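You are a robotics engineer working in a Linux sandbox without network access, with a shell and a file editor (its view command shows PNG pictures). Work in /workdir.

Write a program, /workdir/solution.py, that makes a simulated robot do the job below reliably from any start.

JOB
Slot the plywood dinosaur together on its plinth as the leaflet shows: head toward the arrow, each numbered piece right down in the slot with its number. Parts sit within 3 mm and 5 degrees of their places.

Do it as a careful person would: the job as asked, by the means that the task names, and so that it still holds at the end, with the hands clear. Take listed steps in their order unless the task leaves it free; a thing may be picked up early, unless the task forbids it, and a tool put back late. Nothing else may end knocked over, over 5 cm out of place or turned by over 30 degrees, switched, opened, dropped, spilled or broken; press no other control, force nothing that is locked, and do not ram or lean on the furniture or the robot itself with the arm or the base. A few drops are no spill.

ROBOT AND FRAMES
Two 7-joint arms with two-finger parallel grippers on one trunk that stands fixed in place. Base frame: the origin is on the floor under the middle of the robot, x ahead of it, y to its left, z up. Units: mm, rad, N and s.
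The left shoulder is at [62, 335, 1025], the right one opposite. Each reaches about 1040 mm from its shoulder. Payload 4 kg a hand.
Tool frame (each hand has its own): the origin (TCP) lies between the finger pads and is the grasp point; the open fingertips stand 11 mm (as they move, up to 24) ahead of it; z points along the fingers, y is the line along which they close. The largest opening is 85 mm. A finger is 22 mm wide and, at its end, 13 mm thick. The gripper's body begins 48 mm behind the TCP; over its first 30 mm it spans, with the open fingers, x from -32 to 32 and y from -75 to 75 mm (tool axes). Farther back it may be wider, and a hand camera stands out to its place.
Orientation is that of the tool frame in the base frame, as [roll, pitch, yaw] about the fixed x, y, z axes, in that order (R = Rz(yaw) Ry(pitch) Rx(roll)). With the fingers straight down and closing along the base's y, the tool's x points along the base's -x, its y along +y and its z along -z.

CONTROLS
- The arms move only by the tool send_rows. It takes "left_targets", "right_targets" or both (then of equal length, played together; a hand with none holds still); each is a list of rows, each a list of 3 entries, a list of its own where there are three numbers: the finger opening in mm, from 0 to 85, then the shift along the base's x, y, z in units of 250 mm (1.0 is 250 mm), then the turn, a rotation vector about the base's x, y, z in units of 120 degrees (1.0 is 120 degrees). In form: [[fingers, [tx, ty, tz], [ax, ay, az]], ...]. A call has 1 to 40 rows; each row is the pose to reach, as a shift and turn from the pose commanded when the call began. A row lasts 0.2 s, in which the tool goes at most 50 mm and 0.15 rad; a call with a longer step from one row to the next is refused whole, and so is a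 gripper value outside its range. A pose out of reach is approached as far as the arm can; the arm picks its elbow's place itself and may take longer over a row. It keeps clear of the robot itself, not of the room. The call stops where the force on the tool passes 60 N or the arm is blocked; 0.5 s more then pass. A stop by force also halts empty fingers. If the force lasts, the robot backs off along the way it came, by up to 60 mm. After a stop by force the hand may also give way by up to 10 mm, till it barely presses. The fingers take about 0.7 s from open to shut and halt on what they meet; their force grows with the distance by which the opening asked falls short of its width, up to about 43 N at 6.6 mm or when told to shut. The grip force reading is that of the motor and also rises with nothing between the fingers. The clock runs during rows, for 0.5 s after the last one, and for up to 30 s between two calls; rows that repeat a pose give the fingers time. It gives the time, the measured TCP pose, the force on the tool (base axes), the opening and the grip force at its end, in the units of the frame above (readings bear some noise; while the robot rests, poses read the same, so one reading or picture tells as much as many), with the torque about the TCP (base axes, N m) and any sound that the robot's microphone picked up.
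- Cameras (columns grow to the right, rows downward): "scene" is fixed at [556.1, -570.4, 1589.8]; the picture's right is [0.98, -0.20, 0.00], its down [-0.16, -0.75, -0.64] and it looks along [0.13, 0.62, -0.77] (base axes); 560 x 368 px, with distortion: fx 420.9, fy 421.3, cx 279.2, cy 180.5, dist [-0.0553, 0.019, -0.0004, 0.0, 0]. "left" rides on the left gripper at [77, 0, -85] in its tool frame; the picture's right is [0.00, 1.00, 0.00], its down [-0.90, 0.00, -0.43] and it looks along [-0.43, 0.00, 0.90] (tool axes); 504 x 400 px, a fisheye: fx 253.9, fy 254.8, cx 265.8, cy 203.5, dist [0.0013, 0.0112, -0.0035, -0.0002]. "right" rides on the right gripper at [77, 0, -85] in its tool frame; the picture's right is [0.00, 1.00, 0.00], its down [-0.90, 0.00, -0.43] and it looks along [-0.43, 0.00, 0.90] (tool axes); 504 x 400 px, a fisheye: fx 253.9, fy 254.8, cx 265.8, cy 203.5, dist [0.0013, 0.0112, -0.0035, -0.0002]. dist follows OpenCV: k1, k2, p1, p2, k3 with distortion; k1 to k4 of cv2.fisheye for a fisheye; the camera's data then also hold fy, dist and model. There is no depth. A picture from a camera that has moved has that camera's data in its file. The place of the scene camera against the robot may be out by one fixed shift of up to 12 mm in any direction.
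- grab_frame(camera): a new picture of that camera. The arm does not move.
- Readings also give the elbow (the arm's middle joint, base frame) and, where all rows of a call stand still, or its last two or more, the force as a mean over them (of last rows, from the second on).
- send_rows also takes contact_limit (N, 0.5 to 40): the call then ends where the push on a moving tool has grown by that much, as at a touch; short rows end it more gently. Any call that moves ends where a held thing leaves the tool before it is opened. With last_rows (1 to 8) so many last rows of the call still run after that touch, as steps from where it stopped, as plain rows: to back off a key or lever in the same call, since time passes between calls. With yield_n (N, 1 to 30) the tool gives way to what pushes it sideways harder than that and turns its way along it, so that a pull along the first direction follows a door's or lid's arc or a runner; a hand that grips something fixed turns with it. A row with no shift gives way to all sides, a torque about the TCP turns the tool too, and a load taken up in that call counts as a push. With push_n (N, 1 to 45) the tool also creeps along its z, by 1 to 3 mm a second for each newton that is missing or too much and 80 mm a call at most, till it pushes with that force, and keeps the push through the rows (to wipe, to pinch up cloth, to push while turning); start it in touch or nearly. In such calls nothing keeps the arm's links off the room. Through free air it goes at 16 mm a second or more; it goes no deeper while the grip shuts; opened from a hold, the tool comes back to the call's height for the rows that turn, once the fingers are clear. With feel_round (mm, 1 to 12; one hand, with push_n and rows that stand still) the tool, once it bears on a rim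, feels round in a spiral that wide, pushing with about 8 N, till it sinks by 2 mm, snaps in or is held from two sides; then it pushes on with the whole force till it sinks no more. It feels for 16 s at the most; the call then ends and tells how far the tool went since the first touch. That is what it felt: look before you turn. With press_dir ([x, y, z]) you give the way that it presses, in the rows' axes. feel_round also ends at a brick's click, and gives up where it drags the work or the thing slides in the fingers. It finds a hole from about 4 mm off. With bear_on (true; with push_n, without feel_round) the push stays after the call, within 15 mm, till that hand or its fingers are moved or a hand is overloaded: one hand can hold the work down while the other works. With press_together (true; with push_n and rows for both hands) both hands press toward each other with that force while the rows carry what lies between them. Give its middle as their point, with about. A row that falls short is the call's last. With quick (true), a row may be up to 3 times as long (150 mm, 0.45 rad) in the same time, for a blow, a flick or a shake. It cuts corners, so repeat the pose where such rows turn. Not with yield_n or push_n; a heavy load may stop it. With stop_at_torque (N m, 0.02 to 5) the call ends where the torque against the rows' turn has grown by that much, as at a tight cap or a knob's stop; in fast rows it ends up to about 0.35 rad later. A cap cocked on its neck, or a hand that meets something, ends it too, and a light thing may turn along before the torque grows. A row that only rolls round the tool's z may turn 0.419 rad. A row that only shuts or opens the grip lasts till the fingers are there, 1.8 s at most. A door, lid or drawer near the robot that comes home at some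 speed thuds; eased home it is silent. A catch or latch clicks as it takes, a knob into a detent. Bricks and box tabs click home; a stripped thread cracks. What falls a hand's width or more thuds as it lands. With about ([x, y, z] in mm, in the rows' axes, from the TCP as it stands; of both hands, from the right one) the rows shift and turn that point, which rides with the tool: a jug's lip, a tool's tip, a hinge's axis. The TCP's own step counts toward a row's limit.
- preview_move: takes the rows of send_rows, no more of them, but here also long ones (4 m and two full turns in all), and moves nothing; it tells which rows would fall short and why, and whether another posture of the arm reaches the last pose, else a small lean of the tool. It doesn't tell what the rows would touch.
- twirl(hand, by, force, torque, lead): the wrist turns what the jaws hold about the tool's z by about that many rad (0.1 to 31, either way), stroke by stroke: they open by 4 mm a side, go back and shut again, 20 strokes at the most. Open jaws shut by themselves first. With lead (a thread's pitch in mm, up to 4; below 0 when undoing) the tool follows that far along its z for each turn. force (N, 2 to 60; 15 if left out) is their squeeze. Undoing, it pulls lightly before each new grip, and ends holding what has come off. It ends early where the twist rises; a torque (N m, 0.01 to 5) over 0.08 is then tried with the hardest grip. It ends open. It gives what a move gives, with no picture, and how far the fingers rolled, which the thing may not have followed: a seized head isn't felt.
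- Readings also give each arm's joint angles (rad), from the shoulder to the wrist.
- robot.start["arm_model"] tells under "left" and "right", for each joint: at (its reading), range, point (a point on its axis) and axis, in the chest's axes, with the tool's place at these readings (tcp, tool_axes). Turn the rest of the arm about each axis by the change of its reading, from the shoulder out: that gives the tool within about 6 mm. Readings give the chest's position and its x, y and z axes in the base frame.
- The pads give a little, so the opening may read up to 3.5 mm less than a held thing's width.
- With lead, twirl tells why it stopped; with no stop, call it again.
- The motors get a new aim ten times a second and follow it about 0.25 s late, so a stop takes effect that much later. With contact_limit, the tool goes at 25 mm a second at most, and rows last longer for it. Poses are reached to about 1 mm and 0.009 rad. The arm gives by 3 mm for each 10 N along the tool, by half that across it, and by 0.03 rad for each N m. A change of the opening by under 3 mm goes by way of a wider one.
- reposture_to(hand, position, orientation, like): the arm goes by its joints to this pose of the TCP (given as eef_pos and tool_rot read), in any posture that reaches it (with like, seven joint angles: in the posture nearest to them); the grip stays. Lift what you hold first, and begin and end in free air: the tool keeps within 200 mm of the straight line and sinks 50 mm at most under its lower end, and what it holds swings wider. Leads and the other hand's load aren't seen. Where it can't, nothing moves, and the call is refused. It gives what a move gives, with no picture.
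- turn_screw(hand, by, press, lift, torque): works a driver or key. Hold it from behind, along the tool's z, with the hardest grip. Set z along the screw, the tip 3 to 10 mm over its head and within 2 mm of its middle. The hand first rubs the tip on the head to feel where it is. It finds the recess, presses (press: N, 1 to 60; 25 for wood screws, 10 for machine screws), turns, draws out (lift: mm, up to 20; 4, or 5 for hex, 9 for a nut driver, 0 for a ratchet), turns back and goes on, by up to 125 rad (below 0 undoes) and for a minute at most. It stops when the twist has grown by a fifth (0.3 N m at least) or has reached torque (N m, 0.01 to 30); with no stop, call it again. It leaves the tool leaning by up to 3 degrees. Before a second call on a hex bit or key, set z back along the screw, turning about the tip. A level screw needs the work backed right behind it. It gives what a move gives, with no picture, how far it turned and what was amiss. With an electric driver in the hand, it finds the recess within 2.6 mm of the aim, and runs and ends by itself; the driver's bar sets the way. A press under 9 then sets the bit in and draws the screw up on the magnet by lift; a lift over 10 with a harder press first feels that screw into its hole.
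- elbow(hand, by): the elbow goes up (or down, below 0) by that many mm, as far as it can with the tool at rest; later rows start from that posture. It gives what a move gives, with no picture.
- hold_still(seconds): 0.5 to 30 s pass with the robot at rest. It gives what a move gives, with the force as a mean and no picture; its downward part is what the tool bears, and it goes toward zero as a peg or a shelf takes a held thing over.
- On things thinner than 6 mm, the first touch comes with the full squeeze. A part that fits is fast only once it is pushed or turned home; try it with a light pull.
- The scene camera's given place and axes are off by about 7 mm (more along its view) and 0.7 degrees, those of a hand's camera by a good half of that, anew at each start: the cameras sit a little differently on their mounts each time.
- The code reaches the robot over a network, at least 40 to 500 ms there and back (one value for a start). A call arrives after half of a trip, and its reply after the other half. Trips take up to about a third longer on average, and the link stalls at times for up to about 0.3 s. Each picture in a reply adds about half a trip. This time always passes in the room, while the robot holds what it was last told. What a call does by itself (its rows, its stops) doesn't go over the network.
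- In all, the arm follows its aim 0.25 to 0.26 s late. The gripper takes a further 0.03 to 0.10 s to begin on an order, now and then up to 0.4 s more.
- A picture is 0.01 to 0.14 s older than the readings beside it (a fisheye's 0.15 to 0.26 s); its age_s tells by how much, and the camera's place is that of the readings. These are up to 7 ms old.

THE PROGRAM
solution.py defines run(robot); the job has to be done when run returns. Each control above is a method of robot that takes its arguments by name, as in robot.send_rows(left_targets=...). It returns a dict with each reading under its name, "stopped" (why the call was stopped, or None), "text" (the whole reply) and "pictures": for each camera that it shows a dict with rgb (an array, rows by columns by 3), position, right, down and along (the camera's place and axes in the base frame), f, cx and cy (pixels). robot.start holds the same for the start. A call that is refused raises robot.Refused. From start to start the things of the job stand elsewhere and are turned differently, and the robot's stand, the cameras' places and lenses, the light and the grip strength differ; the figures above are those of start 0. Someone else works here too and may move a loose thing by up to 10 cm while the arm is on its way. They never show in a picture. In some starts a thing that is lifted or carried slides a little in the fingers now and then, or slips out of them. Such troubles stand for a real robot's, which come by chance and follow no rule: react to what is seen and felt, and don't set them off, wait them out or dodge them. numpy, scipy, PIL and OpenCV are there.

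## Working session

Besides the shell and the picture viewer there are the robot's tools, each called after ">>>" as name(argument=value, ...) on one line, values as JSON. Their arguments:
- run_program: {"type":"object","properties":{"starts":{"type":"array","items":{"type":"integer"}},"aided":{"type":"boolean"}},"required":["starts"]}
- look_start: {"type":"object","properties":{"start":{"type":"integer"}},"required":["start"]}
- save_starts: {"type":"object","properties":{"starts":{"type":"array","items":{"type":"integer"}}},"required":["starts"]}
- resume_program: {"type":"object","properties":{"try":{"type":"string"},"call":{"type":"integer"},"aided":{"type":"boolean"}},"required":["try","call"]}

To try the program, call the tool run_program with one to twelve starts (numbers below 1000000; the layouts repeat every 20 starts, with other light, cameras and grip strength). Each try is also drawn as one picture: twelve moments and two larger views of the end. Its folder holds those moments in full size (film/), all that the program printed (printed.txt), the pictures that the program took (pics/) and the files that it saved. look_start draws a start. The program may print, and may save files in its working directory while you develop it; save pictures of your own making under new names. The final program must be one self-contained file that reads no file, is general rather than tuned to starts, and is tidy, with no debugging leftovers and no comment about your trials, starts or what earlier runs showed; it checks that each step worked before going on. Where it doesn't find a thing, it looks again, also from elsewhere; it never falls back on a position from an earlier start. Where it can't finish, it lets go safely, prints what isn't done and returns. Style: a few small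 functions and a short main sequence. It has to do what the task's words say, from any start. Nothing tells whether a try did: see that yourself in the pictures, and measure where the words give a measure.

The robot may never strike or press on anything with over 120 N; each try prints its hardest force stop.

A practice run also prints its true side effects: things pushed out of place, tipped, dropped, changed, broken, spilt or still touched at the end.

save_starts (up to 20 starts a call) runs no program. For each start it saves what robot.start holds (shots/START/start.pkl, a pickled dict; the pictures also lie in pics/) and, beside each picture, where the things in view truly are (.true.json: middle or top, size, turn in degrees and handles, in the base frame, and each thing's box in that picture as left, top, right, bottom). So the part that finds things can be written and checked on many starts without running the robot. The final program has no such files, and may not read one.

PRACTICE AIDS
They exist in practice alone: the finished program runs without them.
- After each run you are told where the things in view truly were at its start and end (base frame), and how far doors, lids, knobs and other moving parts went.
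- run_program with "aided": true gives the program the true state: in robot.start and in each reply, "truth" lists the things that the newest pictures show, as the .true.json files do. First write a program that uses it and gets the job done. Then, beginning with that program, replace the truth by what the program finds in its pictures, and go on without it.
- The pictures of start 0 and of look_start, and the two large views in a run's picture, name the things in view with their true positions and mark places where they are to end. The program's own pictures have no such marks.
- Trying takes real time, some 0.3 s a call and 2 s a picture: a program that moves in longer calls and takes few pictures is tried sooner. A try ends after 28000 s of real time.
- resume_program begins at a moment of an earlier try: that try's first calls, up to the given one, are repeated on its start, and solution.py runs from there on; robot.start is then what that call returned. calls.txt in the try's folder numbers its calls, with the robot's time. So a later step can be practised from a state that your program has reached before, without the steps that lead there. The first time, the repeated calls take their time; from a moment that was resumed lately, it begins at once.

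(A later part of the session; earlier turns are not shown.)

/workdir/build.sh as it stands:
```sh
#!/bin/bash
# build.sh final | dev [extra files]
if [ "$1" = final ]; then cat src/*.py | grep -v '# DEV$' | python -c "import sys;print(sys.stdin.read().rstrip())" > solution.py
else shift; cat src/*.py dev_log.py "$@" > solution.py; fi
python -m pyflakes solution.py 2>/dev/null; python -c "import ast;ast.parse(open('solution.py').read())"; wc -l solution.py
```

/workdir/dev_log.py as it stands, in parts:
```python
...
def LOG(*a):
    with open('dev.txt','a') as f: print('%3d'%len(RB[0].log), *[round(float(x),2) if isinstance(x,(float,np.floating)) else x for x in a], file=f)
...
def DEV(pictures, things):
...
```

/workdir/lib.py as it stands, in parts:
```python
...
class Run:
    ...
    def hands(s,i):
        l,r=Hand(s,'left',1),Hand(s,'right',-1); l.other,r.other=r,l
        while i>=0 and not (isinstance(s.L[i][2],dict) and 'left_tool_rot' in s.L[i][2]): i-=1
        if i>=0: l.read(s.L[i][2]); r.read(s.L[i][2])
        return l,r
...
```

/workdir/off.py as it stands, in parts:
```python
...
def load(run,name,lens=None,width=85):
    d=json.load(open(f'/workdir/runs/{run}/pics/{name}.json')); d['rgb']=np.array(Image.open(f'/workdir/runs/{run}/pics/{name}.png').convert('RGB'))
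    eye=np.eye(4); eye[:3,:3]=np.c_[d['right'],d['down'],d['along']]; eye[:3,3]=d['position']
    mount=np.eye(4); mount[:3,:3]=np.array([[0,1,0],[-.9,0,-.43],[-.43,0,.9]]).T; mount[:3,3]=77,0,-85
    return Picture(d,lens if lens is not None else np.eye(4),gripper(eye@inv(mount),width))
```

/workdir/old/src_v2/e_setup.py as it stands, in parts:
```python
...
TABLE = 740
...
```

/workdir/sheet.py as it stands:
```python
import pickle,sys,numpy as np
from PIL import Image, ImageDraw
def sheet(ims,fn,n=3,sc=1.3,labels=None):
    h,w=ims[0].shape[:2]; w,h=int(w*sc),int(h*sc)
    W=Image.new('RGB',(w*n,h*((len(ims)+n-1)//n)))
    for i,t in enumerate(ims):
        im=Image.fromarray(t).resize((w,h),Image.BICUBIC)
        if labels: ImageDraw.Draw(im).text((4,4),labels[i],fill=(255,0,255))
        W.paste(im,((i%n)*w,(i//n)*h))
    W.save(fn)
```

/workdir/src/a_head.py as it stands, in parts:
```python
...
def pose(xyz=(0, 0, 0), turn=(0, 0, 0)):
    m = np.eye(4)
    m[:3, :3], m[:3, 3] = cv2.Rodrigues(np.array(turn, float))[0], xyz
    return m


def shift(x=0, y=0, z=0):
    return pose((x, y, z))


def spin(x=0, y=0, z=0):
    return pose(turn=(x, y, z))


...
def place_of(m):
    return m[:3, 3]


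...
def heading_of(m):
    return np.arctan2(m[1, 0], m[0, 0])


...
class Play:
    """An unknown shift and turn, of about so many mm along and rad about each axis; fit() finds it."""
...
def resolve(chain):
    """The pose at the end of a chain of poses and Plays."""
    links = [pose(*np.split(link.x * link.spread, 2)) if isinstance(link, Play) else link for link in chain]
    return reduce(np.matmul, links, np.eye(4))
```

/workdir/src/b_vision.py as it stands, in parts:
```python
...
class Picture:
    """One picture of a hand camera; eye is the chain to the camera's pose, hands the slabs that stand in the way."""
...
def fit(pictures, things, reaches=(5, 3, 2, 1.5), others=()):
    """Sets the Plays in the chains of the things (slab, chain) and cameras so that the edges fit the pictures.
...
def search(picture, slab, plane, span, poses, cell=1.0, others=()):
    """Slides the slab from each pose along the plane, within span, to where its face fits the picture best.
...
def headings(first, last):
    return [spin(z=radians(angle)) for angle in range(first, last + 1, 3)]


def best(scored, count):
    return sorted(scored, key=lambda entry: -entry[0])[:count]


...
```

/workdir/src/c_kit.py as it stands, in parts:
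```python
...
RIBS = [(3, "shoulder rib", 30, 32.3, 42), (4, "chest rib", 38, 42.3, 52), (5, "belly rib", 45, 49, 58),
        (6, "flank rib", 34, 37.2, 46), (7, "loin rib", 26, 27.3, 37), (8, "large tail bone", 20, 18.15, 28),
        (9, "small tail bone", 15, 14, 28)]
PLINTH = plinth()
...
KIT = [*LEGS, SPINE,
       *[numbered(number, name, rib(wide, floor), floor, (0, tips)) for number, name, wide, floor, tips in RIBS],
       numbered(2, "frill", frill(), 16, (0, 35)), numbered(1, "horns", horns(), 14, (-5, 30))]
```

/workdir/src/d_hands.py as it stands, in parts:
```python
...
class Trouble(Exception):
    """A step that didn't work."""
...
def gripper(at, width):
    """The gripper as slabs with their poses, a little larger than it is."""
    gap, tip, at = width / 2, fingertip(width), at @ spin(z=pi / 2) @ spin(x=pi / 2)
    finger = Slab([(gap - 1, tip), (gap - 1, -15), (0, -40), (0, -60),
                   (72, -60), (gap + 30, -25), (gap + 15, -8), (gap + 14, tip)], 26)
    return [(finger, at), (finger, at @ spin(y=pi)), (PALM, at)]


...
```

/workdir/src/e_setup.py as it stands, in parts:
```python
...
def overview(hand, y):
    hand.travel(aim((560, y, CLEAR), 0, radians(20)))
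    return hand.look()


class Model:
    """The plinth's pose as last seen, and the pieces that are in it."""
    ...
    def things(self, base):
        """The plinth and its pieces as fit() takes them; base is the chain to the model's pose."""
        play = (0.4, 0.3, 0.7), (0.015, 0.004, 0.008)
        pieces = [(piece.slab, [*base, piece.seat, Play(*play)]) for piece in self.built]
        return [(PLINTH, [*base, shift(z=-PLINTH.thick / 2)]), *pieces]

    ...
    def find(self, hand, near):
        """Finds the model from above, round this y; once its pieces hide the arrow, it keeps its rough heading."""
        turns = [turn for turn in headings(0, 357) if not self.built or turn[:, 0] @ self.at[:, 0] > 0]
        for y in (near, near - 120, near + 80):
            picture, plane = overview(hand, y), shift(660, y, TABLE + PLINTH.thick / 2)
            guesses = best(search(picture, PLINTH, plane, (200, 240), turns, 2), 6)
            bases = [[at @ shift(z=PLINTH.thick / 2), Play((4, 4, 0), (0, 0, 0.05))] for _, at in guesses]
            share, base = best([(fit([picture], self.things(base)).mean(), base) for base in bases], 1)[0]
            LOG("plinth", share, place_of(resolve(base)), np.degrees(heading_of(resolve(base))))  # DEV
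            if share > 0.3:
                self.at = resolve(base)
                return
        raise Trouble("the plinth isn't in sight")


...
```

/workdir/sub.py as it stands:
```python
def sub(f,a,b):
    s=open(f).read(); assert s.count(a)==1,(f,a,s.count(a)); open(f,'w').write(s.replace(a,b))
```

```bash
cd /workdir && sed -n '/DROP large/,$p' runs/036_start51/dev.txt | grep -v "tumble\|guess\|survey" | cut -c1-220 | head -90; ls runs/036_start51 | head -80
```

```text
456 DROP large tail bone (8) 3.79
465   sight [0.59 0.45 0.49 0.52 0.31 0.13 0.44 0.39 0.45] 0.25 off [-3.86 15.42  0.17] [ -0.54   0.04 -10.47] model [-0.07 -0.06  0.13]
467   FOUND perched? 0.63 [ 559.11 -225.49  834.65] [-1.31 14.58 13.52] ('true', [559.0, -226.0, 835.0], 41)
469   sight [0.62 0.45 0.52 0.56 0.34 0.12 0.43 0.38 0.43] 0.64 off [ 0.33 -0.05  0.16] [-0.34 -0.    0.39] model [-0.36 -0.12  0.18]
469   check [-0.47 14.32 14.24] [-40.98  -0.33  -0.49]
469   FOUND true ('true', [559.0, -226.0, 835.0], 41) [ 559.2  -225.65  834.62]
471    STOP stopped in row 6 (left hand): the force on the tool changed by as much as was asked; the commanded pose now li
471 TROUBLE 'the left hand was stopped on its way')
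480 plinth 0.53 [ 622.   -166.23  758.  ] -136.96
482 large tail bone (8)
485   stands 0.0 [699.96 156.52 746.  ]
489 rack [671. 124. 755.] 0.0
507   stands 0.0 [699.96 156.5  746.  ]
518   sight [0.58 0.43 0.47 0.5  0.29 0.07 0.36 0.38 0.45] 0.26 off [-2.53 15.07  0.34] [-0.84  0.06 -9.93] model [1.08 0.72 0.03]
520   FOUND perched? 0.64 [ 559.07 -225.7   834.35] [ 0.01 13.85 14.43] ('true', [559.0, -227.0, 835.0], 41)
522   sight [0.6  0.43 0.46 0.52 0.29 0.06 0.37 0.4  0.44] 0.68 off [0.46 0.3  0.35] [-0.61 -0.01  0.48] model [ 0.57  0.7  -0.1 ]
522   check [-0.66 14.14 14.13] [-40.47   1.09  -1.28]
522   FOUND true ('true', [559.0, -227.0, 835.0], 41) [ 559.34 -225.82  834.64]
532   picked large tail bone (8) 8.7 [-1.9  -3.49  3.92] [ 0. 20.  0.]
533 TROUBLE 'the fingers missed the large tail bone (8)')
543 plinth 0.52 [ 622.35 -167.55  758.  ] -136.51
545 large tail bone (8)
548   stands 0.0 [699.96 156.5  746.  ]
552 rack [671. 123. 755.] 0.0
570   stands 0.0 [699.98 156.3  746.  ]
577    REFUSED reposture_to it found no way there; nothing moved
583   sight [0.58 0.4  0.46 0.52 0.28 0.05 0.35 0.4  0.44] 0.3 off [-0.6  11.13  0.38] [-1.    0.03 -5.41] model [ 1.05  0.75 -0.05]
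585   FOUND perched? 0.55 [ 560.45 -227.02  833.37] [0.06 8.76 6.48] ('true', [560.0, -228.0, 834.0], 19)
587   sight [0.6  0.41 0.48 0.55 0.26 0.06 0.35 0.4  0.45] 0.57 off [0.72 0.52 0.27] [-0.46 -0.03  0.5 ] model [ 0.24  0.69 -0.04]
587   check [-0.56  9.25  6.51] [-19.67   1.74  -1.26]
587   FOUND true ('true', [560.0, -228.0, 834.0], 19) [ 560.89 -227.33  833.87]
597   picked large tail bone (8) 6.0 [-1.13 -1.52 -1.2 ] [ 0. 20.  0.]
604   FOUND perched? 0.57 [ 559.95 -228.05  825.37] [-0.1  -0.55  0.03] ('true', [560.0, -229.0, 826.0], 0)
606   sight [0.57 0.42 0.5  0.53 0.24 0.09 0.35 0.36 0.45] 0.55 off [ 0.76  0.6  -0.11] [ 0.26 -0.03  0.05] model [ 0.03  0.18 -0.03]
606   check [-0.44  0.    0.16] [-0.46  0.43 -0.49]
606 small tail bone (9)
610   stands 0.75 [587.65  82.7  746.03]
616   picked small tail bone (9) 6.0 [-0.12 -0.08  0.82] [ 0. 20.  0.]
622   sight [0.58 0.41 0.45 0.56 0.2  0.09 0.34 0.33 0.34 0.55] 0.82 off [ 0.09 -1.79 -0.16] [ 0.05  0.02 -0.15] model [1.03 0.06 0.01]
625   sight [0.57 0.23 0.45 0.57 0.3  0.26 0.34 0.41 0.42 0.55] 0.65 off [-0.12  0.14 -0.13] [0.04 0.01 0.09] model [-0.32 -0.21 -0.11]
625 DROP small tail bone (9) 3.11
636   sight [0.53 0.41 0.45 0.49 0.31 0.34 0.36 0.32 0.43 0.51] 0.28 off [-3.06 15.81  0.09] [ -0.25   0.02 -11.43] model [-0.3  -0.09 -0.08]
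638   FOUND perched? 0.67 [ 545.53 -242.21  828.93] [-0.49 14.68 12.6 ] ('true', [545.0, -244.0, 829.0], 48)
640   sight [0.55 0.4  0.47 0.53 0.32 0.34 0.36 0.32 0.44 0.5 ] 0.72 off [0.19 0.12 0.23] [-0.44 -0.01 -0.04] model [-0.5  -0.08 -0.09]
640   check [-0.53 15.14 13.17] [-47.59   1.15  -1.28]
640   FOUND true ('true', [545.0, -244.0, 829.0], 48) [ 545.71 -242.32  829.06]
642    STOP stopped in row 6 (left hand): the force on the tool changed by as much as was asked; the commanded pose now li
642 TROUBLE 'the left hand was stopped on its way')
651 plinth 0.5 [ 623.35 -167.06  758.  ] -136.34
653 small tail bone (9)
656   stands 0.0 [587.97  83.32 746.  ]
660 rack [671. 123. 755.] 0.0
678   stands 0.0 [587.97  83.32 746.  ]
689   sight [0.58 0.32 0.46 0.5  0.32 0.29 0.35 0.34 0.47 0.49] 0.26 off [-2.49 14.64  0.08] [ -0.31   0.03 -10.85] model [ 1.99  0.41 -0.16]
691   FOUND perched? 0.61 [ 545.28 -241.89  829.02] [-0.14 13.37 13.14] ('true', [545.0, -243.0, 829.0], 44)
693   sight [0.58 0.31 0.47 0.55 0.31 0.3  0.35 0.36 0.46 0.43] 0.66 off [0.37 0.08 0.27] [-0.5  -0.    0.08] model [ 1.51  0.46 -0.2 ]
693   check [-0.92 13.65 11.79] [-42.2    1.91  -2.1 ]
693   FOUND true ('true', [545.0, -243.0, 829.0], 44) [ 545.51 -242.14  829.12]
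699    STOP stopped in row 2 (left hand): the force on the tool changed by as much as was asked; the commanded pose now li
699 TROUBLE 'the left hand was stopped on its way')
702    REFUSED reposture_to it found no way there; nothing moved
710 plinth 0.31 [ 645.1 -146.3  758. ] -136.23
712 small tail bone (9)
715   stands 0.0 [587.97  83.32 746.  ]
719 rack [671. 124. 755.] 0.0
737   stands 0.0 [587.97  83.28 746.  ]
748   sight [0.22 0.06 0.1  0.17 0.11 0.1  0.09 0.1  0.21 0.07] 0.1 off [-1.11 -0.99 -0.17] [0.4  0.   2.98] model [0.44 0.3  0.13]
750   FOUND perched? 0.32 [ 572.04 -217.77  835.91] [ 1.87 14.93 -7.18] ('true', [540.0, -249.0, 829.0], 44)
752   sight [0.21 0.06 0.08 0.14 0.11 0.11 0.09 0.11 0.2  0.07] 0.1 off [ 0.13 -4.44 -0.38] [0.82 0.   3.94] model [0.63 0.1  0.22]
752 TROUBLE "the model or the small tail bone (9) isn't where it should be")
calls.txt
dev.txt
film
film.png
fit139.jpg
fit142.jpg
fit149.jpg
fit165.jpg
fit168.jpg
fit175.jpg
fit196.jpg
fit199.jpg
fit209.jpg
fit228.jpg
fit231.jpg
fit243.jpg
fit247.jpg
fit258.jpg
fit274.jpg
fit277.jpg
fit285.jpg
fit289.jpg
fit312.jpg
fit323.jpg
fit339.jpg
fit342.jpg
fit350.jpg
fit354.jpg
fit365.jpg
fit381.jpg
fit384.jpg
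fit393.jpg
fit397.jpg
fit408.jpg
fit425.jpg
fit428.jpg
fit437.jpg
fit453.jpg
fit456.jpg
fit465.jpg
fit469.jpg
fit518.jpg
fit522.jpg
fit583.jpg
fit587.jpg
fit606.jpg
fit622.jpg
fit625.jpg
fit636.jpg
fit640.jpg
fit689.jpg
fit693.jpg
fit748.jpg
fit752.jpg
log.pkl
pics
printed.txt
solution.py
```

View /workdir/runs/036_start51/fit640.jpg

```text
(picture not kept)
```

```bash
cd /workdir && python - <<'E'
import pickle,numpy as np
np.set_printoptions(suppress=True,precision=1,linewidth=200)
st,log=pickle.load(open('runs/036_start51/log.pkl','rb'))
for i in list(range(468,473))+list(range(522,534))+list(range(639,644))+list(range(693,702)):
    n,kw,o=log[i]
    if isinstance(o,dict): print(i+1,n,len(kw.get('left_targets',[])),o['left_eef_pos'],o['left_tool_rot'],o['left_ft_force'],o['left_grip_width'],(o['stopped'] or '')[:30])
E
cat runs/036_start51/printed.txt | tail -20
```

```text
Trouble: the left hand was stopped on its way.
Trouble: the fingers missed the large tail bone (8).
Trouble: the left hand was stopped on its way.
Trouble: the left hand was stopped on its way.
Trouble: the model or the small tail bone (9) isn't where it should be.
Giving up: the same step went wrong six times.
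Not in place: small tail bone (9), frill (2), horns (1).Traceback (most recent call last):
  File "<stdin>", line 6, in <module>
KeyError: 'left_eef_pos'
```

```bash
cd /workdir && cat runs/*/dev.txt | grep -E "^ *[0-9]+ plinth" | awk '{print $3}' | sort -n | uniq -c | awk '{printf "%s:%s ", $2, $1}'; echo; grep -E "^ *[0-9]+ plinth 0\.[23]" runs/*/dev.txt | head -40; ls runs/036_start51/pics | tail -30; sed -n 700,712p runs/036_start51/calls.txt | cut -c1-200
```

```text
0.1:1 0.13:1 0.14:1 0.23:1 0.25:2 0.31:1 0.37:1 0.4:2 0.41:2 0.42:13 0.43:11 0.44:10 0.45:16 0.46:8 0.47:21 0.48:45 0.49:49 0.5:49 0.51:43 0.52:52 0.53:49 0.54:49 0.55:52 0.56:80 0.57:47 0.58:52 0.59:50 0.6:39 0.61:27 0.62:26 0.63:16 0.64:10 0.65:16 0.66:9 0.67:13 0.68:13 0.69:25 0.7:15 0.71:10 0.72:7 0.73:7 0.74:5 0.75:1 0.76:2 0.77:3 0.78:1 0.81:1 
runs/031_start205/dev.txt: 18 plinth 0.25 [ 640.61 -157.26  758.  ] -143.01
runs/031_start205/dev.txt: 21 plinth 0.23 [ 639.  -157.3  758. ] -143.03
runs/031_start205/dev.txt: 24 plinth 0.25 [ 640.77 -159.93  758.  ] -143.1
runs/033_start47/dev.txt:485 plinth 0.37 [ 623.16 -111.89  758.  ] -129.74
runs/036_start51/dev.txt:710 plinth 0.31 [ 645.1 -146.3  758. ] -136.23
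780_left.json
780_left.png
782_left.json
782_left.png
784_left.json
784_left.png
786_left.json
786_left.png
788_left.json
788_left.png
790_left.json
790_left.png
794_left.json
794_left.png
795_scene.json
795_scene.png
804_left.json
804_left.png
805_right.json
805_right.png
806_left.json
806_left.png
807_right.json
807_right.png
808_left.json
808_left.png
809_right.json
809_right.png
816_scene.json
816_scene.png
700 1286.0 s send_rows
701 1294.0 s reposture_to
702 1295.0 s send_rows
703 1298.4 s reposture_to
704 1299.4 s send_rows
705 1302.0 s reposture_to
706 1303.1 s send_rows
707 1303.2 s grab_frame
708 1310.8 s reposture_to
709 1311.9 s send_rows
710 1315.6 s reposture_to
711 1318.2 s send_rows
712 1318.3 s grab_frame
```

```bash
cd /workdir && python - <<'E'
from PIL import Image
import glob
fs=sorted(glob.glob('runs/036_start51/pics/70*_*.png'))+sorted(glob.glob('runs/036_start51/pics/64*_*.png'))
print(fs)
ims=[Image.open(f).resize((1008,800),Image.BICUBIC) for f in fs[:2]]
W=Image.new('RGB',(2016,800))
for i,im in enumerate(ims): W.paste(im,(1008*i,0))
W.save('v/t.png')
E
ls runs/036_start51/pics | grep -E "^(70|64)"; cat lib.py | head -40
```

```text
['runs/036_start51/pics/706_right.png', 'runs/036_start51/pics/640_right.png']
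640_right.json
640_right.png
706_right.json
706_right.png
import glob
exec(''.join(open(f).read() for f in sorted(glob.glob('/workdir/src/*.py'))))
import pickle
from PIL import Image
from sheet import sheet
def overlay(pic,slabs,sc=3,crop=None,others=()):
    im=cv2.resize(pic.data['rgb'],None,fx=sc,fy=sc,interpolation=cv2.INTER_CUBIC); allp=[]
    for k,(s,at) in enumerate(slabs):
        p,pull,miss,w=pic.match(s,at,[*slabs[:k],*slabs[k+1:],*others],1.5)
        if not len(p): continue
        uv=(pic.project(p)+.5)*sc-.5; allp.append(uv)
        for q,m,ww in zip(uv,miss,w):
            cv2.circle(im,tuple(np.int32(q*4)),4,(0,255,0) if abs(m)<.8 and ww>.3 else (255,0,0),-1,cv2.LINE_AA,2)
    return im
np.set_printoptions(suppress=True,linewidth=200,precision=2)
class Run:
    def __init__(s,name):
        s.start,s.L=pickle.load(open(f'/workdir/runs/{name}/log.pkl','rb'))
        s.pics=[i for i,(n,kw,o) in enumerate(s.L) if n=='grab_frame']
    def hands(s,i):
        l,r=Hand(s,'left',1),Hand(s,'right',-1); l.other,r.other=r,l
        while i>=0 and not (isinstance(s.L[i][2],dict) and 'left_tool_rot' in s.L[i][2]): i-=1
        if i>=0: l.read(s.L[i][2]); r.read(s.L[i][2])
        return l,r
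    def pic(s,i,lens):
        l,r=s.hands(i); (k,d),=s.L[i][2]['pictures'].items()
        return Picture(d,lens,gripper(l.at,l.width)+gripper(r.at,r.width))
```

View /workdir/v/t.png

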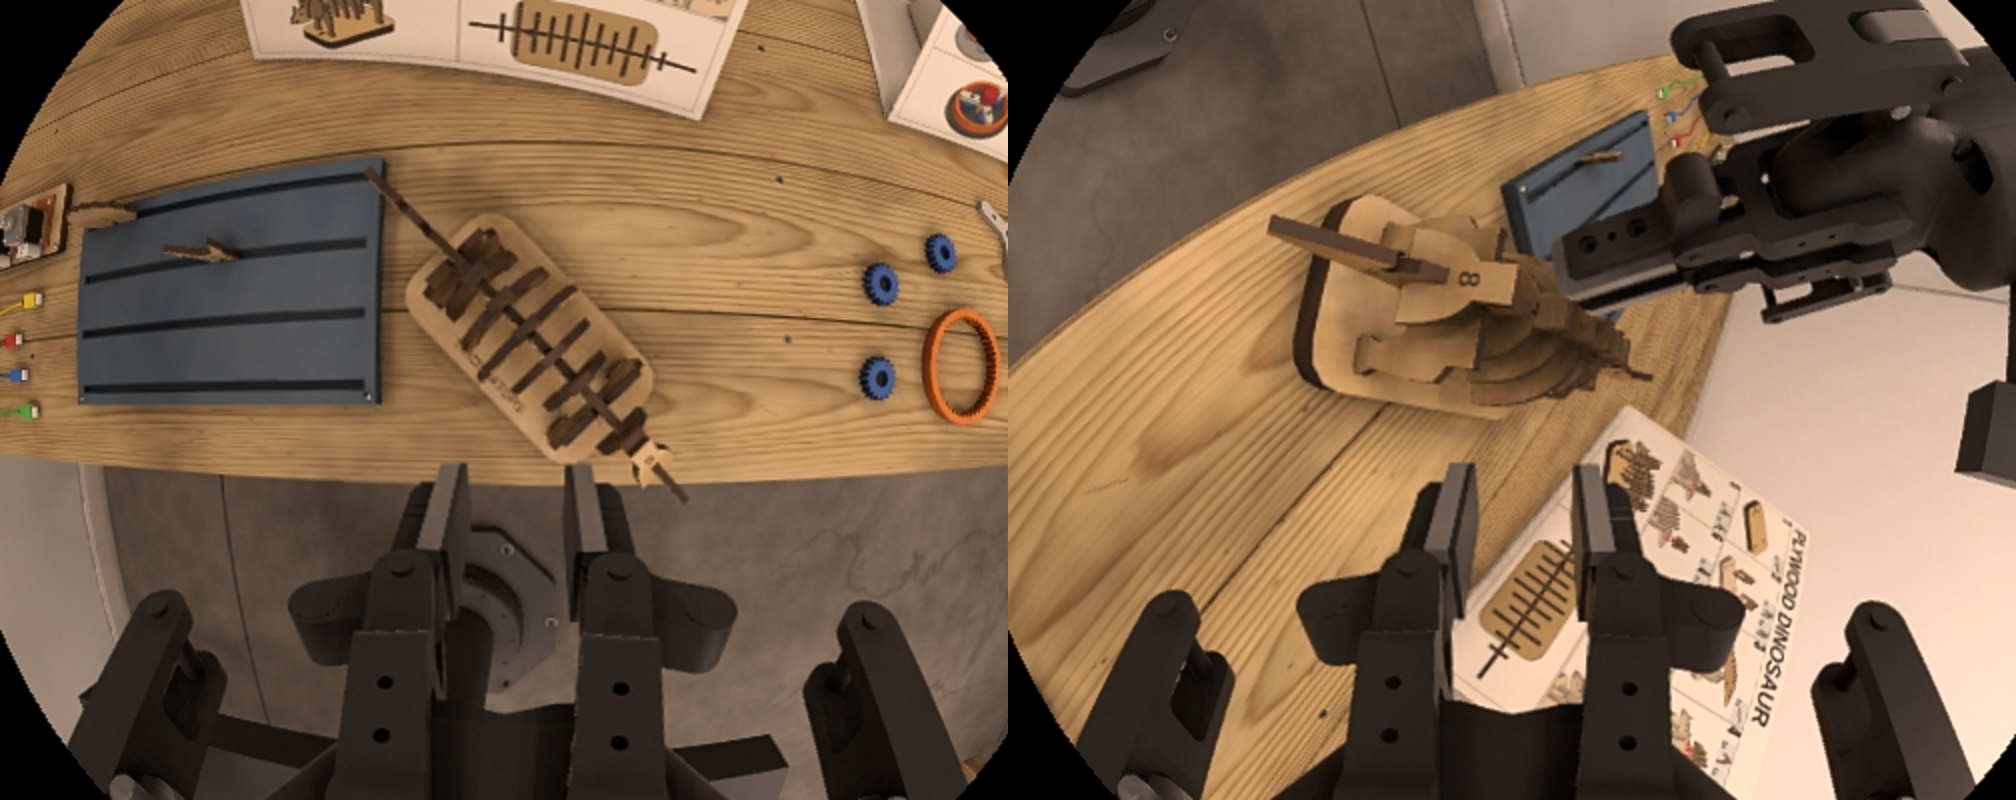

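```bash
cd /workdir && python - <<'E'
from sub import sub
sub('src/e_setup.py','''        for y in (near, near - 120, near + 80):
            picture, plane = overview(hand, y), shift(660, y, TABLE + PLINTH.thick / 2)
            guesses = best(search(picture, PLINTH, plane, (200, 240), turns, 2), 6)
            bases = [[at @ shift(z=PLINTH.thick / 2), Play((4, 4, 0), (0, 0, 0.05))] for _, at in guesses]
            share, base = best([(fit([picture], self.things(base)).mean(), base) for base in bases], 1)[0]
            LOG("plinth", share, place_of(resolve(base)), np.degrees(heading_of(resolve(base))))  # DEV
            if share > 0.3:
                self.at = resolve(base)
                return
        raise Trouble("the plinth isn't in sight")
''','''        finds = []
        for y in (near, near - 120, near + 80):
            picture, plane = overview(hand, y), shift(660, y, TABLE + PLINTH.thick / 2)
            guesses = best(search(picture, PLINTH, plane, (200, 240), turns, 2), 6)
            bases = [[at @ shift(z=PLINTH.thick / 2), Play((4, 4, 0), (0, 0, 0.05))] for _, at in guesses]
            finds += [(fit([picture], self.things(base)).mean(), resolve(base)) for base in bases]
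            share, at = best(finds, 1)[0]
            LOG("plinth", share, place_of(at), np.degrees(heading_of(at)))  # DEV
            if share > 0.4:
                break
        if share < 0.3:
            raise Trouble("the plinth isn't in sight")
        self.at = at
''')
E
grep -n "def x\|^def \|^class " x8.py | head; cat runs/036_start51/pics/706_right.json | head -c 600
```

```text
4:def cases(run):
26:def test(c):
40:def FIND(own,side,slab,seat,m):
{"position": [602.8, -168.5, 1126.1], "right": [-0.0062, -1.0, -0.0061], "down": [-0.9959, 0.0056, 0.0905], "along": [-0.0904, 0.0067, -0.9959], "f": 253.9, "cx": 265.8, "cy": 203.5, "fy": 254.8, "dist": [0.0013, 0.0112, -0.0035, -0.0002], "model": "fisheye", "age_s": 0.22}
```

```bash
cd /workdir && cat > x9.py <<'E'
from lib import *
import json
LOG=lambda *a:None
def load(p):
    d=json.load(open(p+'.json')); d['rgb']=np.array(Image.open(p+'.png').convert('RGB')); return Picture(d,np.eye(4),[])
pic=load('runs/036_start51/pics/706_right')
m=Model(); m.built=KIT[:9]; m.at=shift(623.35,-167.06,758)@spin(z=radians(-136.3))
turns=[t for t in headings(0,357) if t[:,0]@m.at[:,0]>0]
plane=shift(660,-167,749)
g=best(search(pic,PLINTH,plane,(200,240),turns,2),12)
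for s,at in g:
    base=[at@shift(z=9),Play((4,4,0),(0,0,.05))]
    print(round(s,3),place_of(at),np.degrees(heading_of(at)).round(),fit([pic],m.things(base)).mean().round(2),place_of(resolve(base)))
for r in [(5,3,2,1.5),(12,8,5,3,2,1.5)]:
    base=[m.at,Play((4,4,0),(0,0,.05))]
    print(fit([pic],m.things(base),r).mean(),place_of(resolve(base)))
E
python x9.py
```

```text
0.417 [697.09  45.8  749.  ] -90.0 0.05 [697.8   45.47 758.  ]
0.412 [ 622.91 -161.14  749.  ] -135.0 0.47 [ 621.85 -163.17  758.  ]
0.356 [ 624.86 -159.19  749.  ] -138.0 0.4 [ 622.78 -162.02  758.  ]
0.301 [640.48  10.66 749.  ] -93.0 0.08 [634.89  12.07 758.  ]
0.295 [687.33   4.8  749.  ] 180.0 0.11 [688.03   2.9  758.  ]
0.293 [ 622.91 -159.19  749.  ] -132.0 0.42 [ 621.87 -161.69  758.  ]
0.286 [ 620.95 -167.    749.  ] -141.0 0.43 [ 620.46 -164.78  758.  ]
0.276 [ 480.39 -299.75  749.  ] -99.0 0.04 [ 484.73 -300.86  758.  ]
0.265 [687.33   4.8  749.  ] 177.0 0.11 [688.32   2.85 758.  ]
0.265 [ 542.86 -110.38  749.  ] 174.0 0.09 [ 542.22 -110.71  758.  ]
0.263 [697.09  10.66 749.  ] -87.0 0.04 [696.02   9.24 758.  ]
0.261 [ 486.25 -260.71  749.  ] -105.0 0.03 [ 488.95 -260.65  758.  ]
0.4508998338512054 [ 621.05 -164.19  758.  ]
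0.45045611522128953 [ 620.79 -164.14  758.  ]
```

```bash
cd /workdir && ls runs/036_start51/pics | grep -E "^7.*png" | tr '\n' ' '; for f in runs/036_start51/pics/7*_right.json; do echo $f $(head -c 45 $f); done
```

```text
706_right.png 712_left.png 716_left.png 720_left.png 722_left.png 724_left.png 726_left.png 728_left.png 730_left.png 734_left.png 735_scene.png 744_left.png 745_right.png 746_left.png 747_right.png 748_left.png 749_right.png 767_right.png 772_left.png 776_left.png 780_left.png 782_left.png 784_left.png 786_left.png 788_left.png 790_left.png 794_left.png 795_scene.png runs/036_start51/pics/706_right.json {"position": [602.8, -168.5, 1126.1], "right"
runs/036_start51/pics/745_right.json {"position": [476.0, -381.7, 946.3], "right":
runs/036_start51/pics/747_right.json {"position": [476.0, -381.7, 946.2], "right":
runs/036_start51/pics/749_right.json {"position": [476.0, -381.7, 946.2], "right":
runs/036_start51/pics/767_right.json {"position": [604.1, -167.4, 1126.1], "right"
```

```bash
cd /workdir && grep calibrate runs/036_start51/dev.txt && cat >> x9.py <<'E'
r=Run('036_start51'); l,rt=r.hands(709)
pic.hands=gripper(l.at,l.width)+gripper(rt.at,rt.width)
import re
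v=[l for l in open('runs/036_start51/dev.txt') if 'calibrate' in l][0]
x=np.array(re.findall(r'\[([^\]]*)\]',v)[1].split(),float)
pic.eye[1]=pose(x[:3],x[3:]/1000)
g=best(search(pic,PLINTH,plane,(200,240),turns,2),12)
for s,at in g:
    base=[at@shift(z=9),Play((4,4,0),(0,0,.05))]
    print(round(s,3),place_of(at),np.degrees(heading_of(at)).round(),fit([pic],m.things(base)).mean().round(2),place_of(resolve(base)))
for r in [(5,3,2,1.5),(12,8,5,3,2,1.5)]:
    base=[m.at,Play((4,4,0),(0,0,.05))]
    print(fit([pic],m.things(base),r).mean(),place_of(resolve(base)))
E
python x9.py | tail -14
```

```text
 25 calibrate 0.78 [ 674.48 -291.28  757.09] [ 4.02 -0.48 -6.62  1.51 -0.07 -0.58]
103 calibrate 0.69 [ 620.78 -168.27  758.18] [-3.46 -5.37  3.29 -9.8   1.33  5.92]
0.464 [ 622.89 -165.05  749.  ] -135.0 0.51 [ 623.36 -167.04  758.  ]
0.409 [701.01  45.89 749.  ] -90.0 0.05 [700.63  43.84 758.  ]
0.379 [ 650.23 -141.61  749.  ] -138.0 0.31 [ 652.02 -139.91  758.  ]
0.339 [699.06   8.78 749.  ] -93.0 0.04 [698.85   6.86 758.  ]
0.318 [ 622.89 -167.    749.  ] -132.0 0.51 [ 623.35 -167.05  758.  ]
0.3 [701.01  43.93 749.  ] -87.0 0.04 [701.93  44.51 758.  ]
0.3 [ 624.84 -168.95  749.  ] -141.0 0.5 [ 623.35 -167.07  758.  ]
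0.289 [ 681.48 -122.08  749.  ] 180.0 0.09 [ 681.23 -124.03  758.  ]
0.263 [ 679.53 -122.08  749.  ] 177.0 0.1 [ 679.9  -122.98  758.  ]
0.256 [ 679.53 -118.17  749.  ] -177.0 0.12 [ 678.81 -117.08  758.  ]
0.248 [ 679.53 -116.22  749.  ] -174.0 0.11 [ 678.31 -113.99  758.  ]
0.248 [ 544.77 -114.27  749.  ] 174.0 0.07 [ 544.64 -111.05  758.  ]
0.5056790696466237 [ 623.36 -167.06  758.  ]
0.49988757358889996 [ 623.05 -167.31  758.  ]
```

```bash
cd /workdir && sed -i 's/706_right/767_right/' x9.py && python x9.py | tail -14; python -c "
from PIL import Image
Image.open('runs/036_start51/pics/767_right.png').resize((1008,800),Image.BICUBIC).save('v/t.png')"
```

```text
0.427 [ 644.38 -147.47  749.  ] -138.0 0.31 [ 645.08 -146.31  758.  ]
0.426 [ 644.38 -147.47  749.  ] -135.0 0.31 [ 645.09 -146.29  758.  ]
0.414 [701.01  45.89 749.  ] -90.0 0.05 [700.72  43.83 758.  ]
0.333 [701.01   8.78 749.  ] -93.0 0.05 [702.11   5.95 758.  ]
0.301 [701.01  43.93 749.  ] -87.0 0.04 [702.67  44.21 758.  ]
0.285 [ 591.64 -194.34  749.  ] -141.0 0.16 [ 590.32 -197.68  758.  ]
0.269 [ 617.03 -172.86  749.  ] -132.0 0.47 [ 617.13 -172.99  758.  ]
0.258 [ 615.08 -108.41  749.  ] -177.0 0.11 [ 615.62 -106.76  758.  ]
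0.245 [691.25   2.92 749.  ] 180.0 0.11 [691.91   1.02 758.  ]
0.241 [691.25   2.92 749.  ] 177.0 0.11 [692.16   1.05 758.  ]
0.239 [ 519.38 -186.53  749.  ] 138.0 0.06 [ 519.15 -188.6   758.  ]
0.238 [ 679.53 -112.31  749.  ] 174.0 0.12 [ 678.01 -109.58  758.  ]
0.17830774484401038 [ 623.14 -167.25  758.  ]
0.4057799768265894 [ 618.81 -171.38  758.  ]
```

View /workdir/v/t.png

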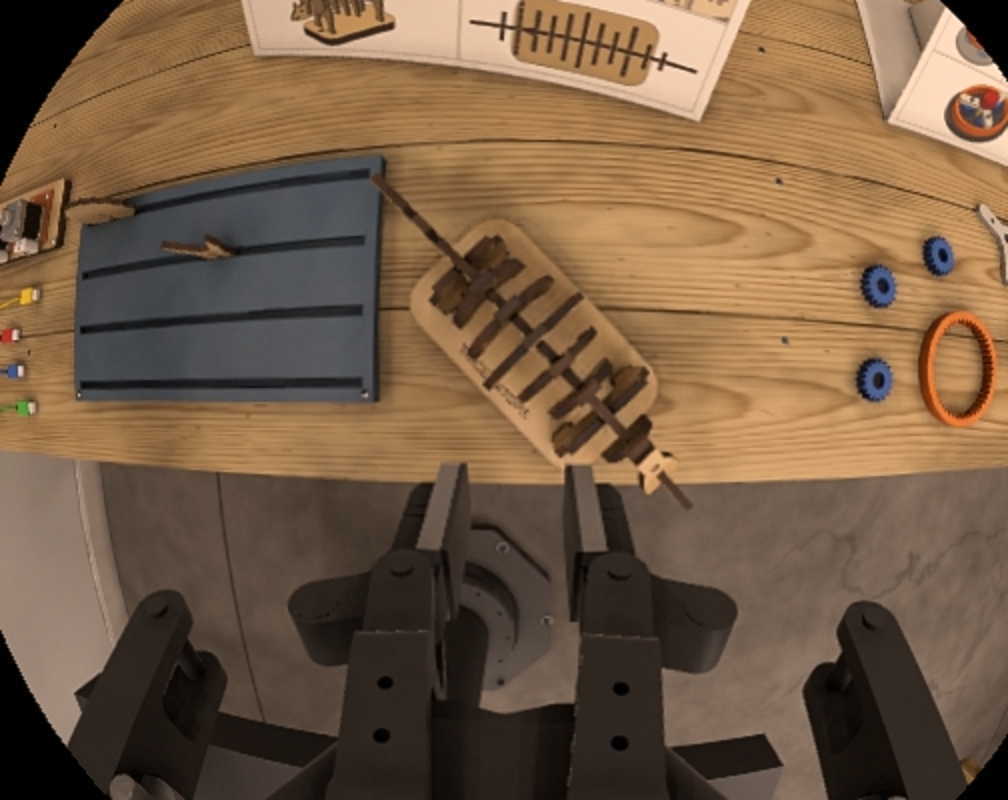

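```bash
cd /workdir && python - <<'E'
from sub import sub
sub('src/e_setup.py','turns, 2), 6)','turns, 2), 12)')
E
./build.sh final && awk 'length>120' solution.py | wc -l && grep -nE "LOG|DEV|TRUE|truth|open\(" solution.py; diff old/final_v9.py solution.py; cp solution.py old/final_v10.py; cp -r src old/src_v10
```

```text
1206 solution.py
0
375c375
<     On its way down it can first touch its support at the height meets over the seat; from enters on the slots guide it.
---
>     On its way down it can first touch its support at the height meets over the seat; from guided on the slots lead it.
379c379
<     def __init__(self, name, outline, seat, tips, meets, enters, sure=0.35):
---
>     def __init__(self, name, outline, seat, tips, meets, guided, sure=0.35):
381c381
<         self.tips, self.meets, self.enters, self.sure = tips, meets, enters, sure
---
>         self.tips, self.meets, self.guided, self.sure = tips, meets, guided, sure
390,392c390,391
<     depths = max(lips) - spine_floor, floor if floor < 20 else 15.5
<     seat = crosswise(x, 40 + spine_floor - floor)
<     return Piece(f"{name} ({number})", outline, seat, tips, sum(depths), max(depths), 0.5)
---
>     meets, guided = max(lips) - spine_floor + (floor if floor < 20 else 15.5), min(lips) - spine_floor - 3
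>     return Piece(f"{name} ({number})", outline, crosswise(x, 40 + spine_floor - floor), tips, meets, guided, 0.5)
403,405c402,404
< LEGS = [Piece("fore legs", legs(22, 31), crosswise(-63, -12), (0, 60), 12, 12),
<         Piece("hind legs", legs(30, 40), crosswise(63, -12), (0, 60), 12, 12)]
< SPINE = Piece("spine", spine(), shift(z=40) @ spin(x=pi / 2), (0, 25), 35, 18)
---
> LEGS = [Piece("fore legs", legs(22, 31), crosswise(-63, -12), (0, 60), 12, 6),
>         Piece("hind legs", legs(30, 40), crosswise(63, -12), (0, 60), 12, 6)]
> SPINE = Piece("spine", spine(), shift(z=40) @ spin(x=pi / 2), (0, 25), 35, 12)
571a571
>         finds = []
574c574
<             guesses = best(search(picture, PLINTH, plane, (200, 240), turns, 2), 6)
---
>             guesses = best(search(picture, PLINTH, plane, (200, 240), turns, 2), 12)
576,580c576,582
<             share, base = best([(fit([picture], self.things(base)).mean(), base) for base in bases], 1)[0]
<             if share > 0.3:
<                 self.at = resolve(base)
<                 return
<         raise Trouble("the plinth isn't in sight")
---
>             finds += [(fit([picture], self.things(base)).mean(), resolve(base)) for base in bases]
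>             share, at = best(finds, 1)[0]
>             if share > 0.4:
>                 break
>         if share < 0.3:
>             raise Trouble("the plinth isn't in sight")
>         self.at = at
798c800
<     for height in np.linspace(piece.meets + 3, piece.enters - 6, 3 if piece in LEGS else 6):
---
>     for height in np.linspace(piece.meets + 3, piece.guided, 3 if piece in LEGS else 6):
803c805
<             if max(abs(across), abs(along)) < 0.8 or height < piece.enters - 5.5:
---
>             if max(abs(across), abs(along)) < 0.8 or height == piece.guided:
836,837c838,859
< def check_seat(hand, model, piece, expected):
<     """Makes sure that the piece is right down. One that hangs is set straight: a pull could lift the whole model."""
---
> def straighten(hand, model, piece, at, seat):
>     """Takes a hanging piece near its top, sets it upright over its slot and lets go; a pull could lift the model."""
>     off, top = inv(seat) @ at, shift(y=piece.tips[1] + 10)
>     lean = turn_of(off)[0]
>     at = at @ top @ spin(x=np.clip(lean, -0.25, 0.25) - lean) @ inv(top)
>     grip, hand.opening = shift(y=5) @ choose_grip(hand, model, piece, at), 14.0
>     hand.go(at @ over_top(piece) @ grip)
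>     take(hand, piece, at, grip, 0)
>     hand.go(seat @ shift(y=place_of(off)[1] + 1) @ hand.hold, step=3, contact_limit=6, within=1)
>     let_go(hand, piece)
> 
> 
> def seated(at, seat):
>     off = inv(seat) @ at
>     return place_of(off)[1] < 2 and norm(place_of(off)) < 3 and norm(turn_of(off)) < radians(4)
> 
> 
> def check_seat(hand, model, piece, seat):
>     """Makes sure that the piece is right down."""
>     with suppress(Trouble):
>         if seated(*sight(hand, model, piece, seat, 0.02)):
>             return
839,841c861,862
<         at, seat = sight(hand, model, piece, expected, 0.02)
<         height = place_of(inv(seat) @ at)[1]
<         if height < 2 and distance(at, seat) < 3 and norm(turn_of(inv(seat) @ at)) < radians(4):
---
>         at, seat = sight(hand, model, piece, find_perched(hand, model, piece), 0.02)
>         if seated(at, seat):
843,848c864
<         grip, hand.opening = choose_grip(hand, model, piece, at), 12.0
<         hand.go(at @ over_top(piece) @ grip)
<         take(hand, piece, at, grip, 0)
<         hand.go(seat @ shift(y=height + 1) @ hand.hold, step=3, contact_limit=6, within=1)
<         let_go(hand, piece)
<         expected = find_perched(hand, model, piece)
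---
>         straighten(hand, model, piece, at, seat)
1120c1136
<         check_seat(hand, model, piece, insert(hand, model, piece))
---
>         seat = insert(hand, model, piece)
1126c1142
<         check_seat(hand, model, piece, find_perched(hand, model, piece))
---
>     check_seat(hand, model, piece, seat)
```

```bash
cd /workdir && python - <<'E'
from sub import sub
sub('src/c_kit.py','(8, "large tail bone", 20, 18.15, 28)','(8, "large tail bone", 20, 18.15, 31)')
E
./build.sh dev
```

```text
1297 solution.py
```

>>> run_program(starts=[218,55], aided=true)

```text
start 218: the program ran to its end; ended at 1056 s after 542 calls; force stops 0; side effects: none; picture: runs/037_start218/film.png
truly, at the start (base frame, mm): model plinth middle [712.0, -217.0, 749.0], turned -4.0 degrees; fore leg piece middle [755.0, 129.0, 790.0], turned -90.0 degrees; hind leg piece middle [755.0, 17.0, 790.0], turned -90.0 degrees; dinosaur spine middle [643.0, 125.0, 772.0], turned -90.0 degrees; horn piece middle [699.0, 96.0, 779.0], turned -90.0 degrees; neck frill middle [755.0, 243.0, 780.0], turned -90.0 degrees; shoulder rib middle [587.0, 9.0, 776.0], turned -90.0 degrees; chest rib middle [699.0, 247.0, 781.0], turned -90.0 degrees; belly rib middle [699.0, 11.0, 785.0], turned -90.0 degrees; flank rib middle [587.0, 247.0, 778.0], turned -90.0 degrees; loin rib middle [587.0, 155.0, 773.0], turned -90.0 degrees; large tail bone middle [699.0, 157.0, 769.0], turned -90.0 degrees; small tail bone middle [587.0, 83.0, 767.0], turned -90.0 degrees; green plug middle [562.0, 416.0, 746.0], turned 180.0 degrees; blue plug middle [605.0, 438.0, 746.0], turned 180.0 degrees; yellow plug middle [691.0, 406.0, 746.0], turned 180.0 degrees
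truly, at the end (base frame, mm): model plinth middle [621.0, -160.0, 749.0], turned -129.0 degrees; fore leg piece middle [660.0, -110.0, 789.0], turned -39.0 degrees; hind leg piece middle [581.0, -209.0, 789.0], turned -39.0 degrees; dinosaur spine middle [620.0, -160.0, 824.0], turned -129.0 degrees; horn piece middle [689.0, -74.0, 846.0], turned -39.0 degrees; neck frill middle [675.0, -91.0, 842.0], turned -39.0 degrees; shoulder rib middle [647.0, -127.0, 830.0], turned -39.0 degrees; chest rib middle [634.0, -143.0, 828.0], turned -39.0 degrees; belly rib middle [621.0, -159.0, 826.0], turned -39.0 degrees; flank rib middle [607.0, -176.0, 831.0], turned -39.0 degrees; loin rib middle [594.0, -192.0, 833.0], turned -39.0 degrees; large tail bone middle [566.0, -227.0, 826.0], turned -39.0 degrees; small tail bone middle [552.0, -244.0, 821.0], turned -39.0 degrees; planet gear middle [596.0, -480.0, 747.0], turned -90.0 degrees; planet gear middle [681.0, -485.0, 747.0], turned -83.0 degrees; ring gear middle [611.0, -600.0, 747.0], turned -90.0 degrees
The dinosaur is complete.

start 55: the program ran to its end; ended at 1008 s after 504 calls; force stops 0; side effects: none; picture: runs/037_start55/film.png
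truly, at the start (base frame, mm): model plinth middle [716.0, -261.0, 749.0], turned 158.0 degrees; fore leg piece middle [755.0, 129.0, 790.0], turned -90.0 degrees; hind leg piece middle [755.0, 17.0, 790.0], turned -90.0 degrees; dinosaur spine middle [643.0, 125.0, 772.0], turned -90.0 degrees; horn piece middle [699.0, 96.0, 779.0], turned -90.0 degrees; neck frill middle [755.0, 243.0, 780.0], turned -90.0 degrees; shoulder rib middle [587.0, 9.0, 776.0], turned -90.0 degrees; chest rib middle [699.0, 247.0, 781.0], turned -90.0 degrees; belly rib middle [699.0, 11.0, 785.0], turned -90.0 degrees; flank rib middle [587.0, 247.0, 778.0], turned -90.0 degrees; loin rib middle [587.0, 155.0, 773.0], turned -90.0 degrees; large tail bone middle [699.0, 157.0, 769.0], turned -90.0 degrees; small tail bone middle [587.0, 83.0, 767.0], turned -90.0 degrees; green plug middle [562.0, 416.0, 746.0], turned 180.0 degrees; blue plug middle [605.0, 438.0, 746.0], turned 180.0 degrees; yellow plug middle [691.0, 406.0, 746.0], turned 180.0 degrees
truly, at the end (base frame, mm): model plinth middle [630.0, -157.0, 749.0], turned -136.0 degrees; fore leg piece middle [676.0, -114.0, 789.0], turned -46.0 degrees; hind leg piece middle [585.0, -201.0, 789.0], turned -46.0 degrees; dinosaur spine middle [630.0, -158.0, 824.0], turned -136.0 degrees; horn piece middle [709.0, -82.0, 846.0], turned -46.0 degrees; neck frill middle [694.0, -97.0, 842.0], turned -45.0 degrees; shoulder rib middle [661.0, -128.0, 830.0], turned -46.0 degrees; chest rib middle [646.0, -143.0, 828.0], turned -46.0 degrees; belly rib middle [631.0, -157.0, 826.0], turned -46.0 degrees; flank rib middle [615.0, -172.0, 831.0], turned -47.0 degrees; loin rib middle [600.0, -187.0, 833.0], turned -46.0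 degrees; large tail bone middle [568.0, -218.0, 826.0], turned -46.0 degrees; small tail bone middle [552.0, -233.0, 821.0], turned -46.0 degrees; green plug middle [562.0, 416.0, 746.0], turned 180.0 degrees; blue plug middle [605.0, 438.0, 746.0], turned 180.0 degrees; planet gear middle [596.0, -480.0, 747.0], turned -90.0 degrees
The dinosaur is complete.
```

```bash
cd /workdir && for d in runs/037_start218 runs/037_start55; do sed -n '/large tail bone (8)$/,/frill (2)$/p' $d/dev.txt | grep -E "step|check|blocked|picked|TROUBLE" | cut -c1-130; grep -E "TROUBLE|blocked|STOP" $d/dev.txt | cut -c1-140; done
```

```text
409   picked large tail bone (8) 6.0 [-0.84 -0.78 -0.78] [ 0. 20.  0.]
419    step 35.6 [-0.2  36.03 -0.38] [0.1, 0.8, -0.3]
420    step 30.2 [ 0.27 29.93  0.26] [-0.3, -1.0, 0.3]
421    step 24.8 [ 0.19 24.93  0.18] [0.4, -0.6, -0.2]
422    step 19.4 [-0.44 19.33  0.56] [-0.3, -0.4, 0.2]
423    step 14.0 [ 0.25 13.63  0.51] [0.0, -1.0, 0.6]
424    step 8.6 [ 0.26  7.53 -0.01] [-0.3, 0.1, -0.5]
428   check [-0.25  0.26 -0.13] [ 0.13 -0.18 -0.67]
438   picked small tail bone (9) 6.0 [ 0.4   0.85 -0.88] [ 0. 20.  0.]
448    step 31.5 [ 0.15 30.87 -0.34] [0.0, 0.1, 0.0]
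449    step 26.8 [-0.6  27.16 -0.15] [-1.5, -0.7, 0.0]
450    step 22.1 [ 0.43 21.47  0.27] [0.2, -0.5, 0.2]
451    step 17.4 [ 0.27 17.56 -1.01] [0.5, 0.1, -0.7]
452    step 17.4 [ 0.56 16.44 -0.19] [0.8, -0.5, -0.2]
453    step 12.7 [-0.57 13.84  0.33] [0.0, -0.2, -0.2]
454    step 8.0 [-0.52  8.08 -0.16] [0.0, 0.4, -0.3]
458   check [-0.48  0.15  0.07] [ 0.01  0.14 -0.56]
 34    STOP stopped in row 6 (right hand): the force on the tool changed by as much as was asked; the commanded pose now l
 56    STOP stopped in row 6 (right hand): the force on the tool changed by as much as was asked; the commanded pose now l
 78    STOP stopped in row 6 (right hand): the force on the tool changed by as much as was asked; the commanded pose now l
100    STOP stopped in row 6 (right hand): the force on the tool changed by as much as was asked; the commanded pose now l
111    STOP stopped in row 6 (right hand): the force on the tool changed by as much as was asked; the commanded pose now l
371   picked large tail bone (8) 5.9 [ 0.13 -0.31  0.38] [ 0. 20.  0.]
381    step 35.6 [ 0.28 36.29  0.16] [-0.4, 0.2, 0.7]
382    step 30.2 [ 0.02 29.89 -0.9 ] [0.6, 0.3, -0.6]
383    step 30.2 [ 0.33 29.89  0.23] [0.1, 0.5, 0.4]
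384    step 24.8 [-0.24 25.28 -0.05] [0.0, -0.1, 0.0]
385    step 19.4 [-0.27 19.33 -0.08] [-0.4, 0.3, -0.1]
386    step 14.0 [-0.35 13.92 -0.08] [-0.4, 0.9, 0.3]
387    step 8.6 [0.27 9.42 0.03] [0.0, 1.0, -0.5]
391   check [-0.27  0.45  0.12] [-0.23 -0.1  -0.51]
401   picked small tail bone (9) 5.8 [-0.39  0.17  0.26] [ 0. 20.  0.]
411    step 31.5 [-0.41 31.19 -0.03] [0.7, -0.3, 0.7]
412    step 26.8 [ 0.35 26.99 -0.24] [-0.4, -0.7, 0.5]
413    step 22.1 [-0.17 21.77  0.2 ] [0.3, -0.5, -0.5]
414    step 17.4 [-0.15 16.97  0.03] [0.2, 0.1, 0.1]
415    step 12.7 [ 0.19 13.37 -0.14] [-0.2, 0.0, 0.5]
416    step 8.0 [ 0.37  7.75 -0.59] [-0.5, 0.3, -0.4]
420   check [-0.32  0.47  0.01] [-0.08 -0.01 -0.61]
 33    STOP stopped in row 6 (right hand): the force on the tool changed by as much as was asked; the commanded pose now l
 55    STOP stopped in row 6 (right hand): the force on the tool changed by as much as was asked; the commanded pose now l
 77    STOP stopped in row 6 (right hand): the force on the tool changed by as much as was asked; the commanded pose now l
```

```bash
cd /workdir && ./build.sh final && awk 'length>120' solution.py | wc -l; grep -nE "LOG|DEV|TRUE|truth|open\(" solution.py; cp solution.py old/final_v10.py; rm -rf old/src_v10; cp -r src old/src_v10; md5sum solution.py
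```

```text
1206 solution.py
0
049ac83888def9653f77866253cd47aa  solution.py
```

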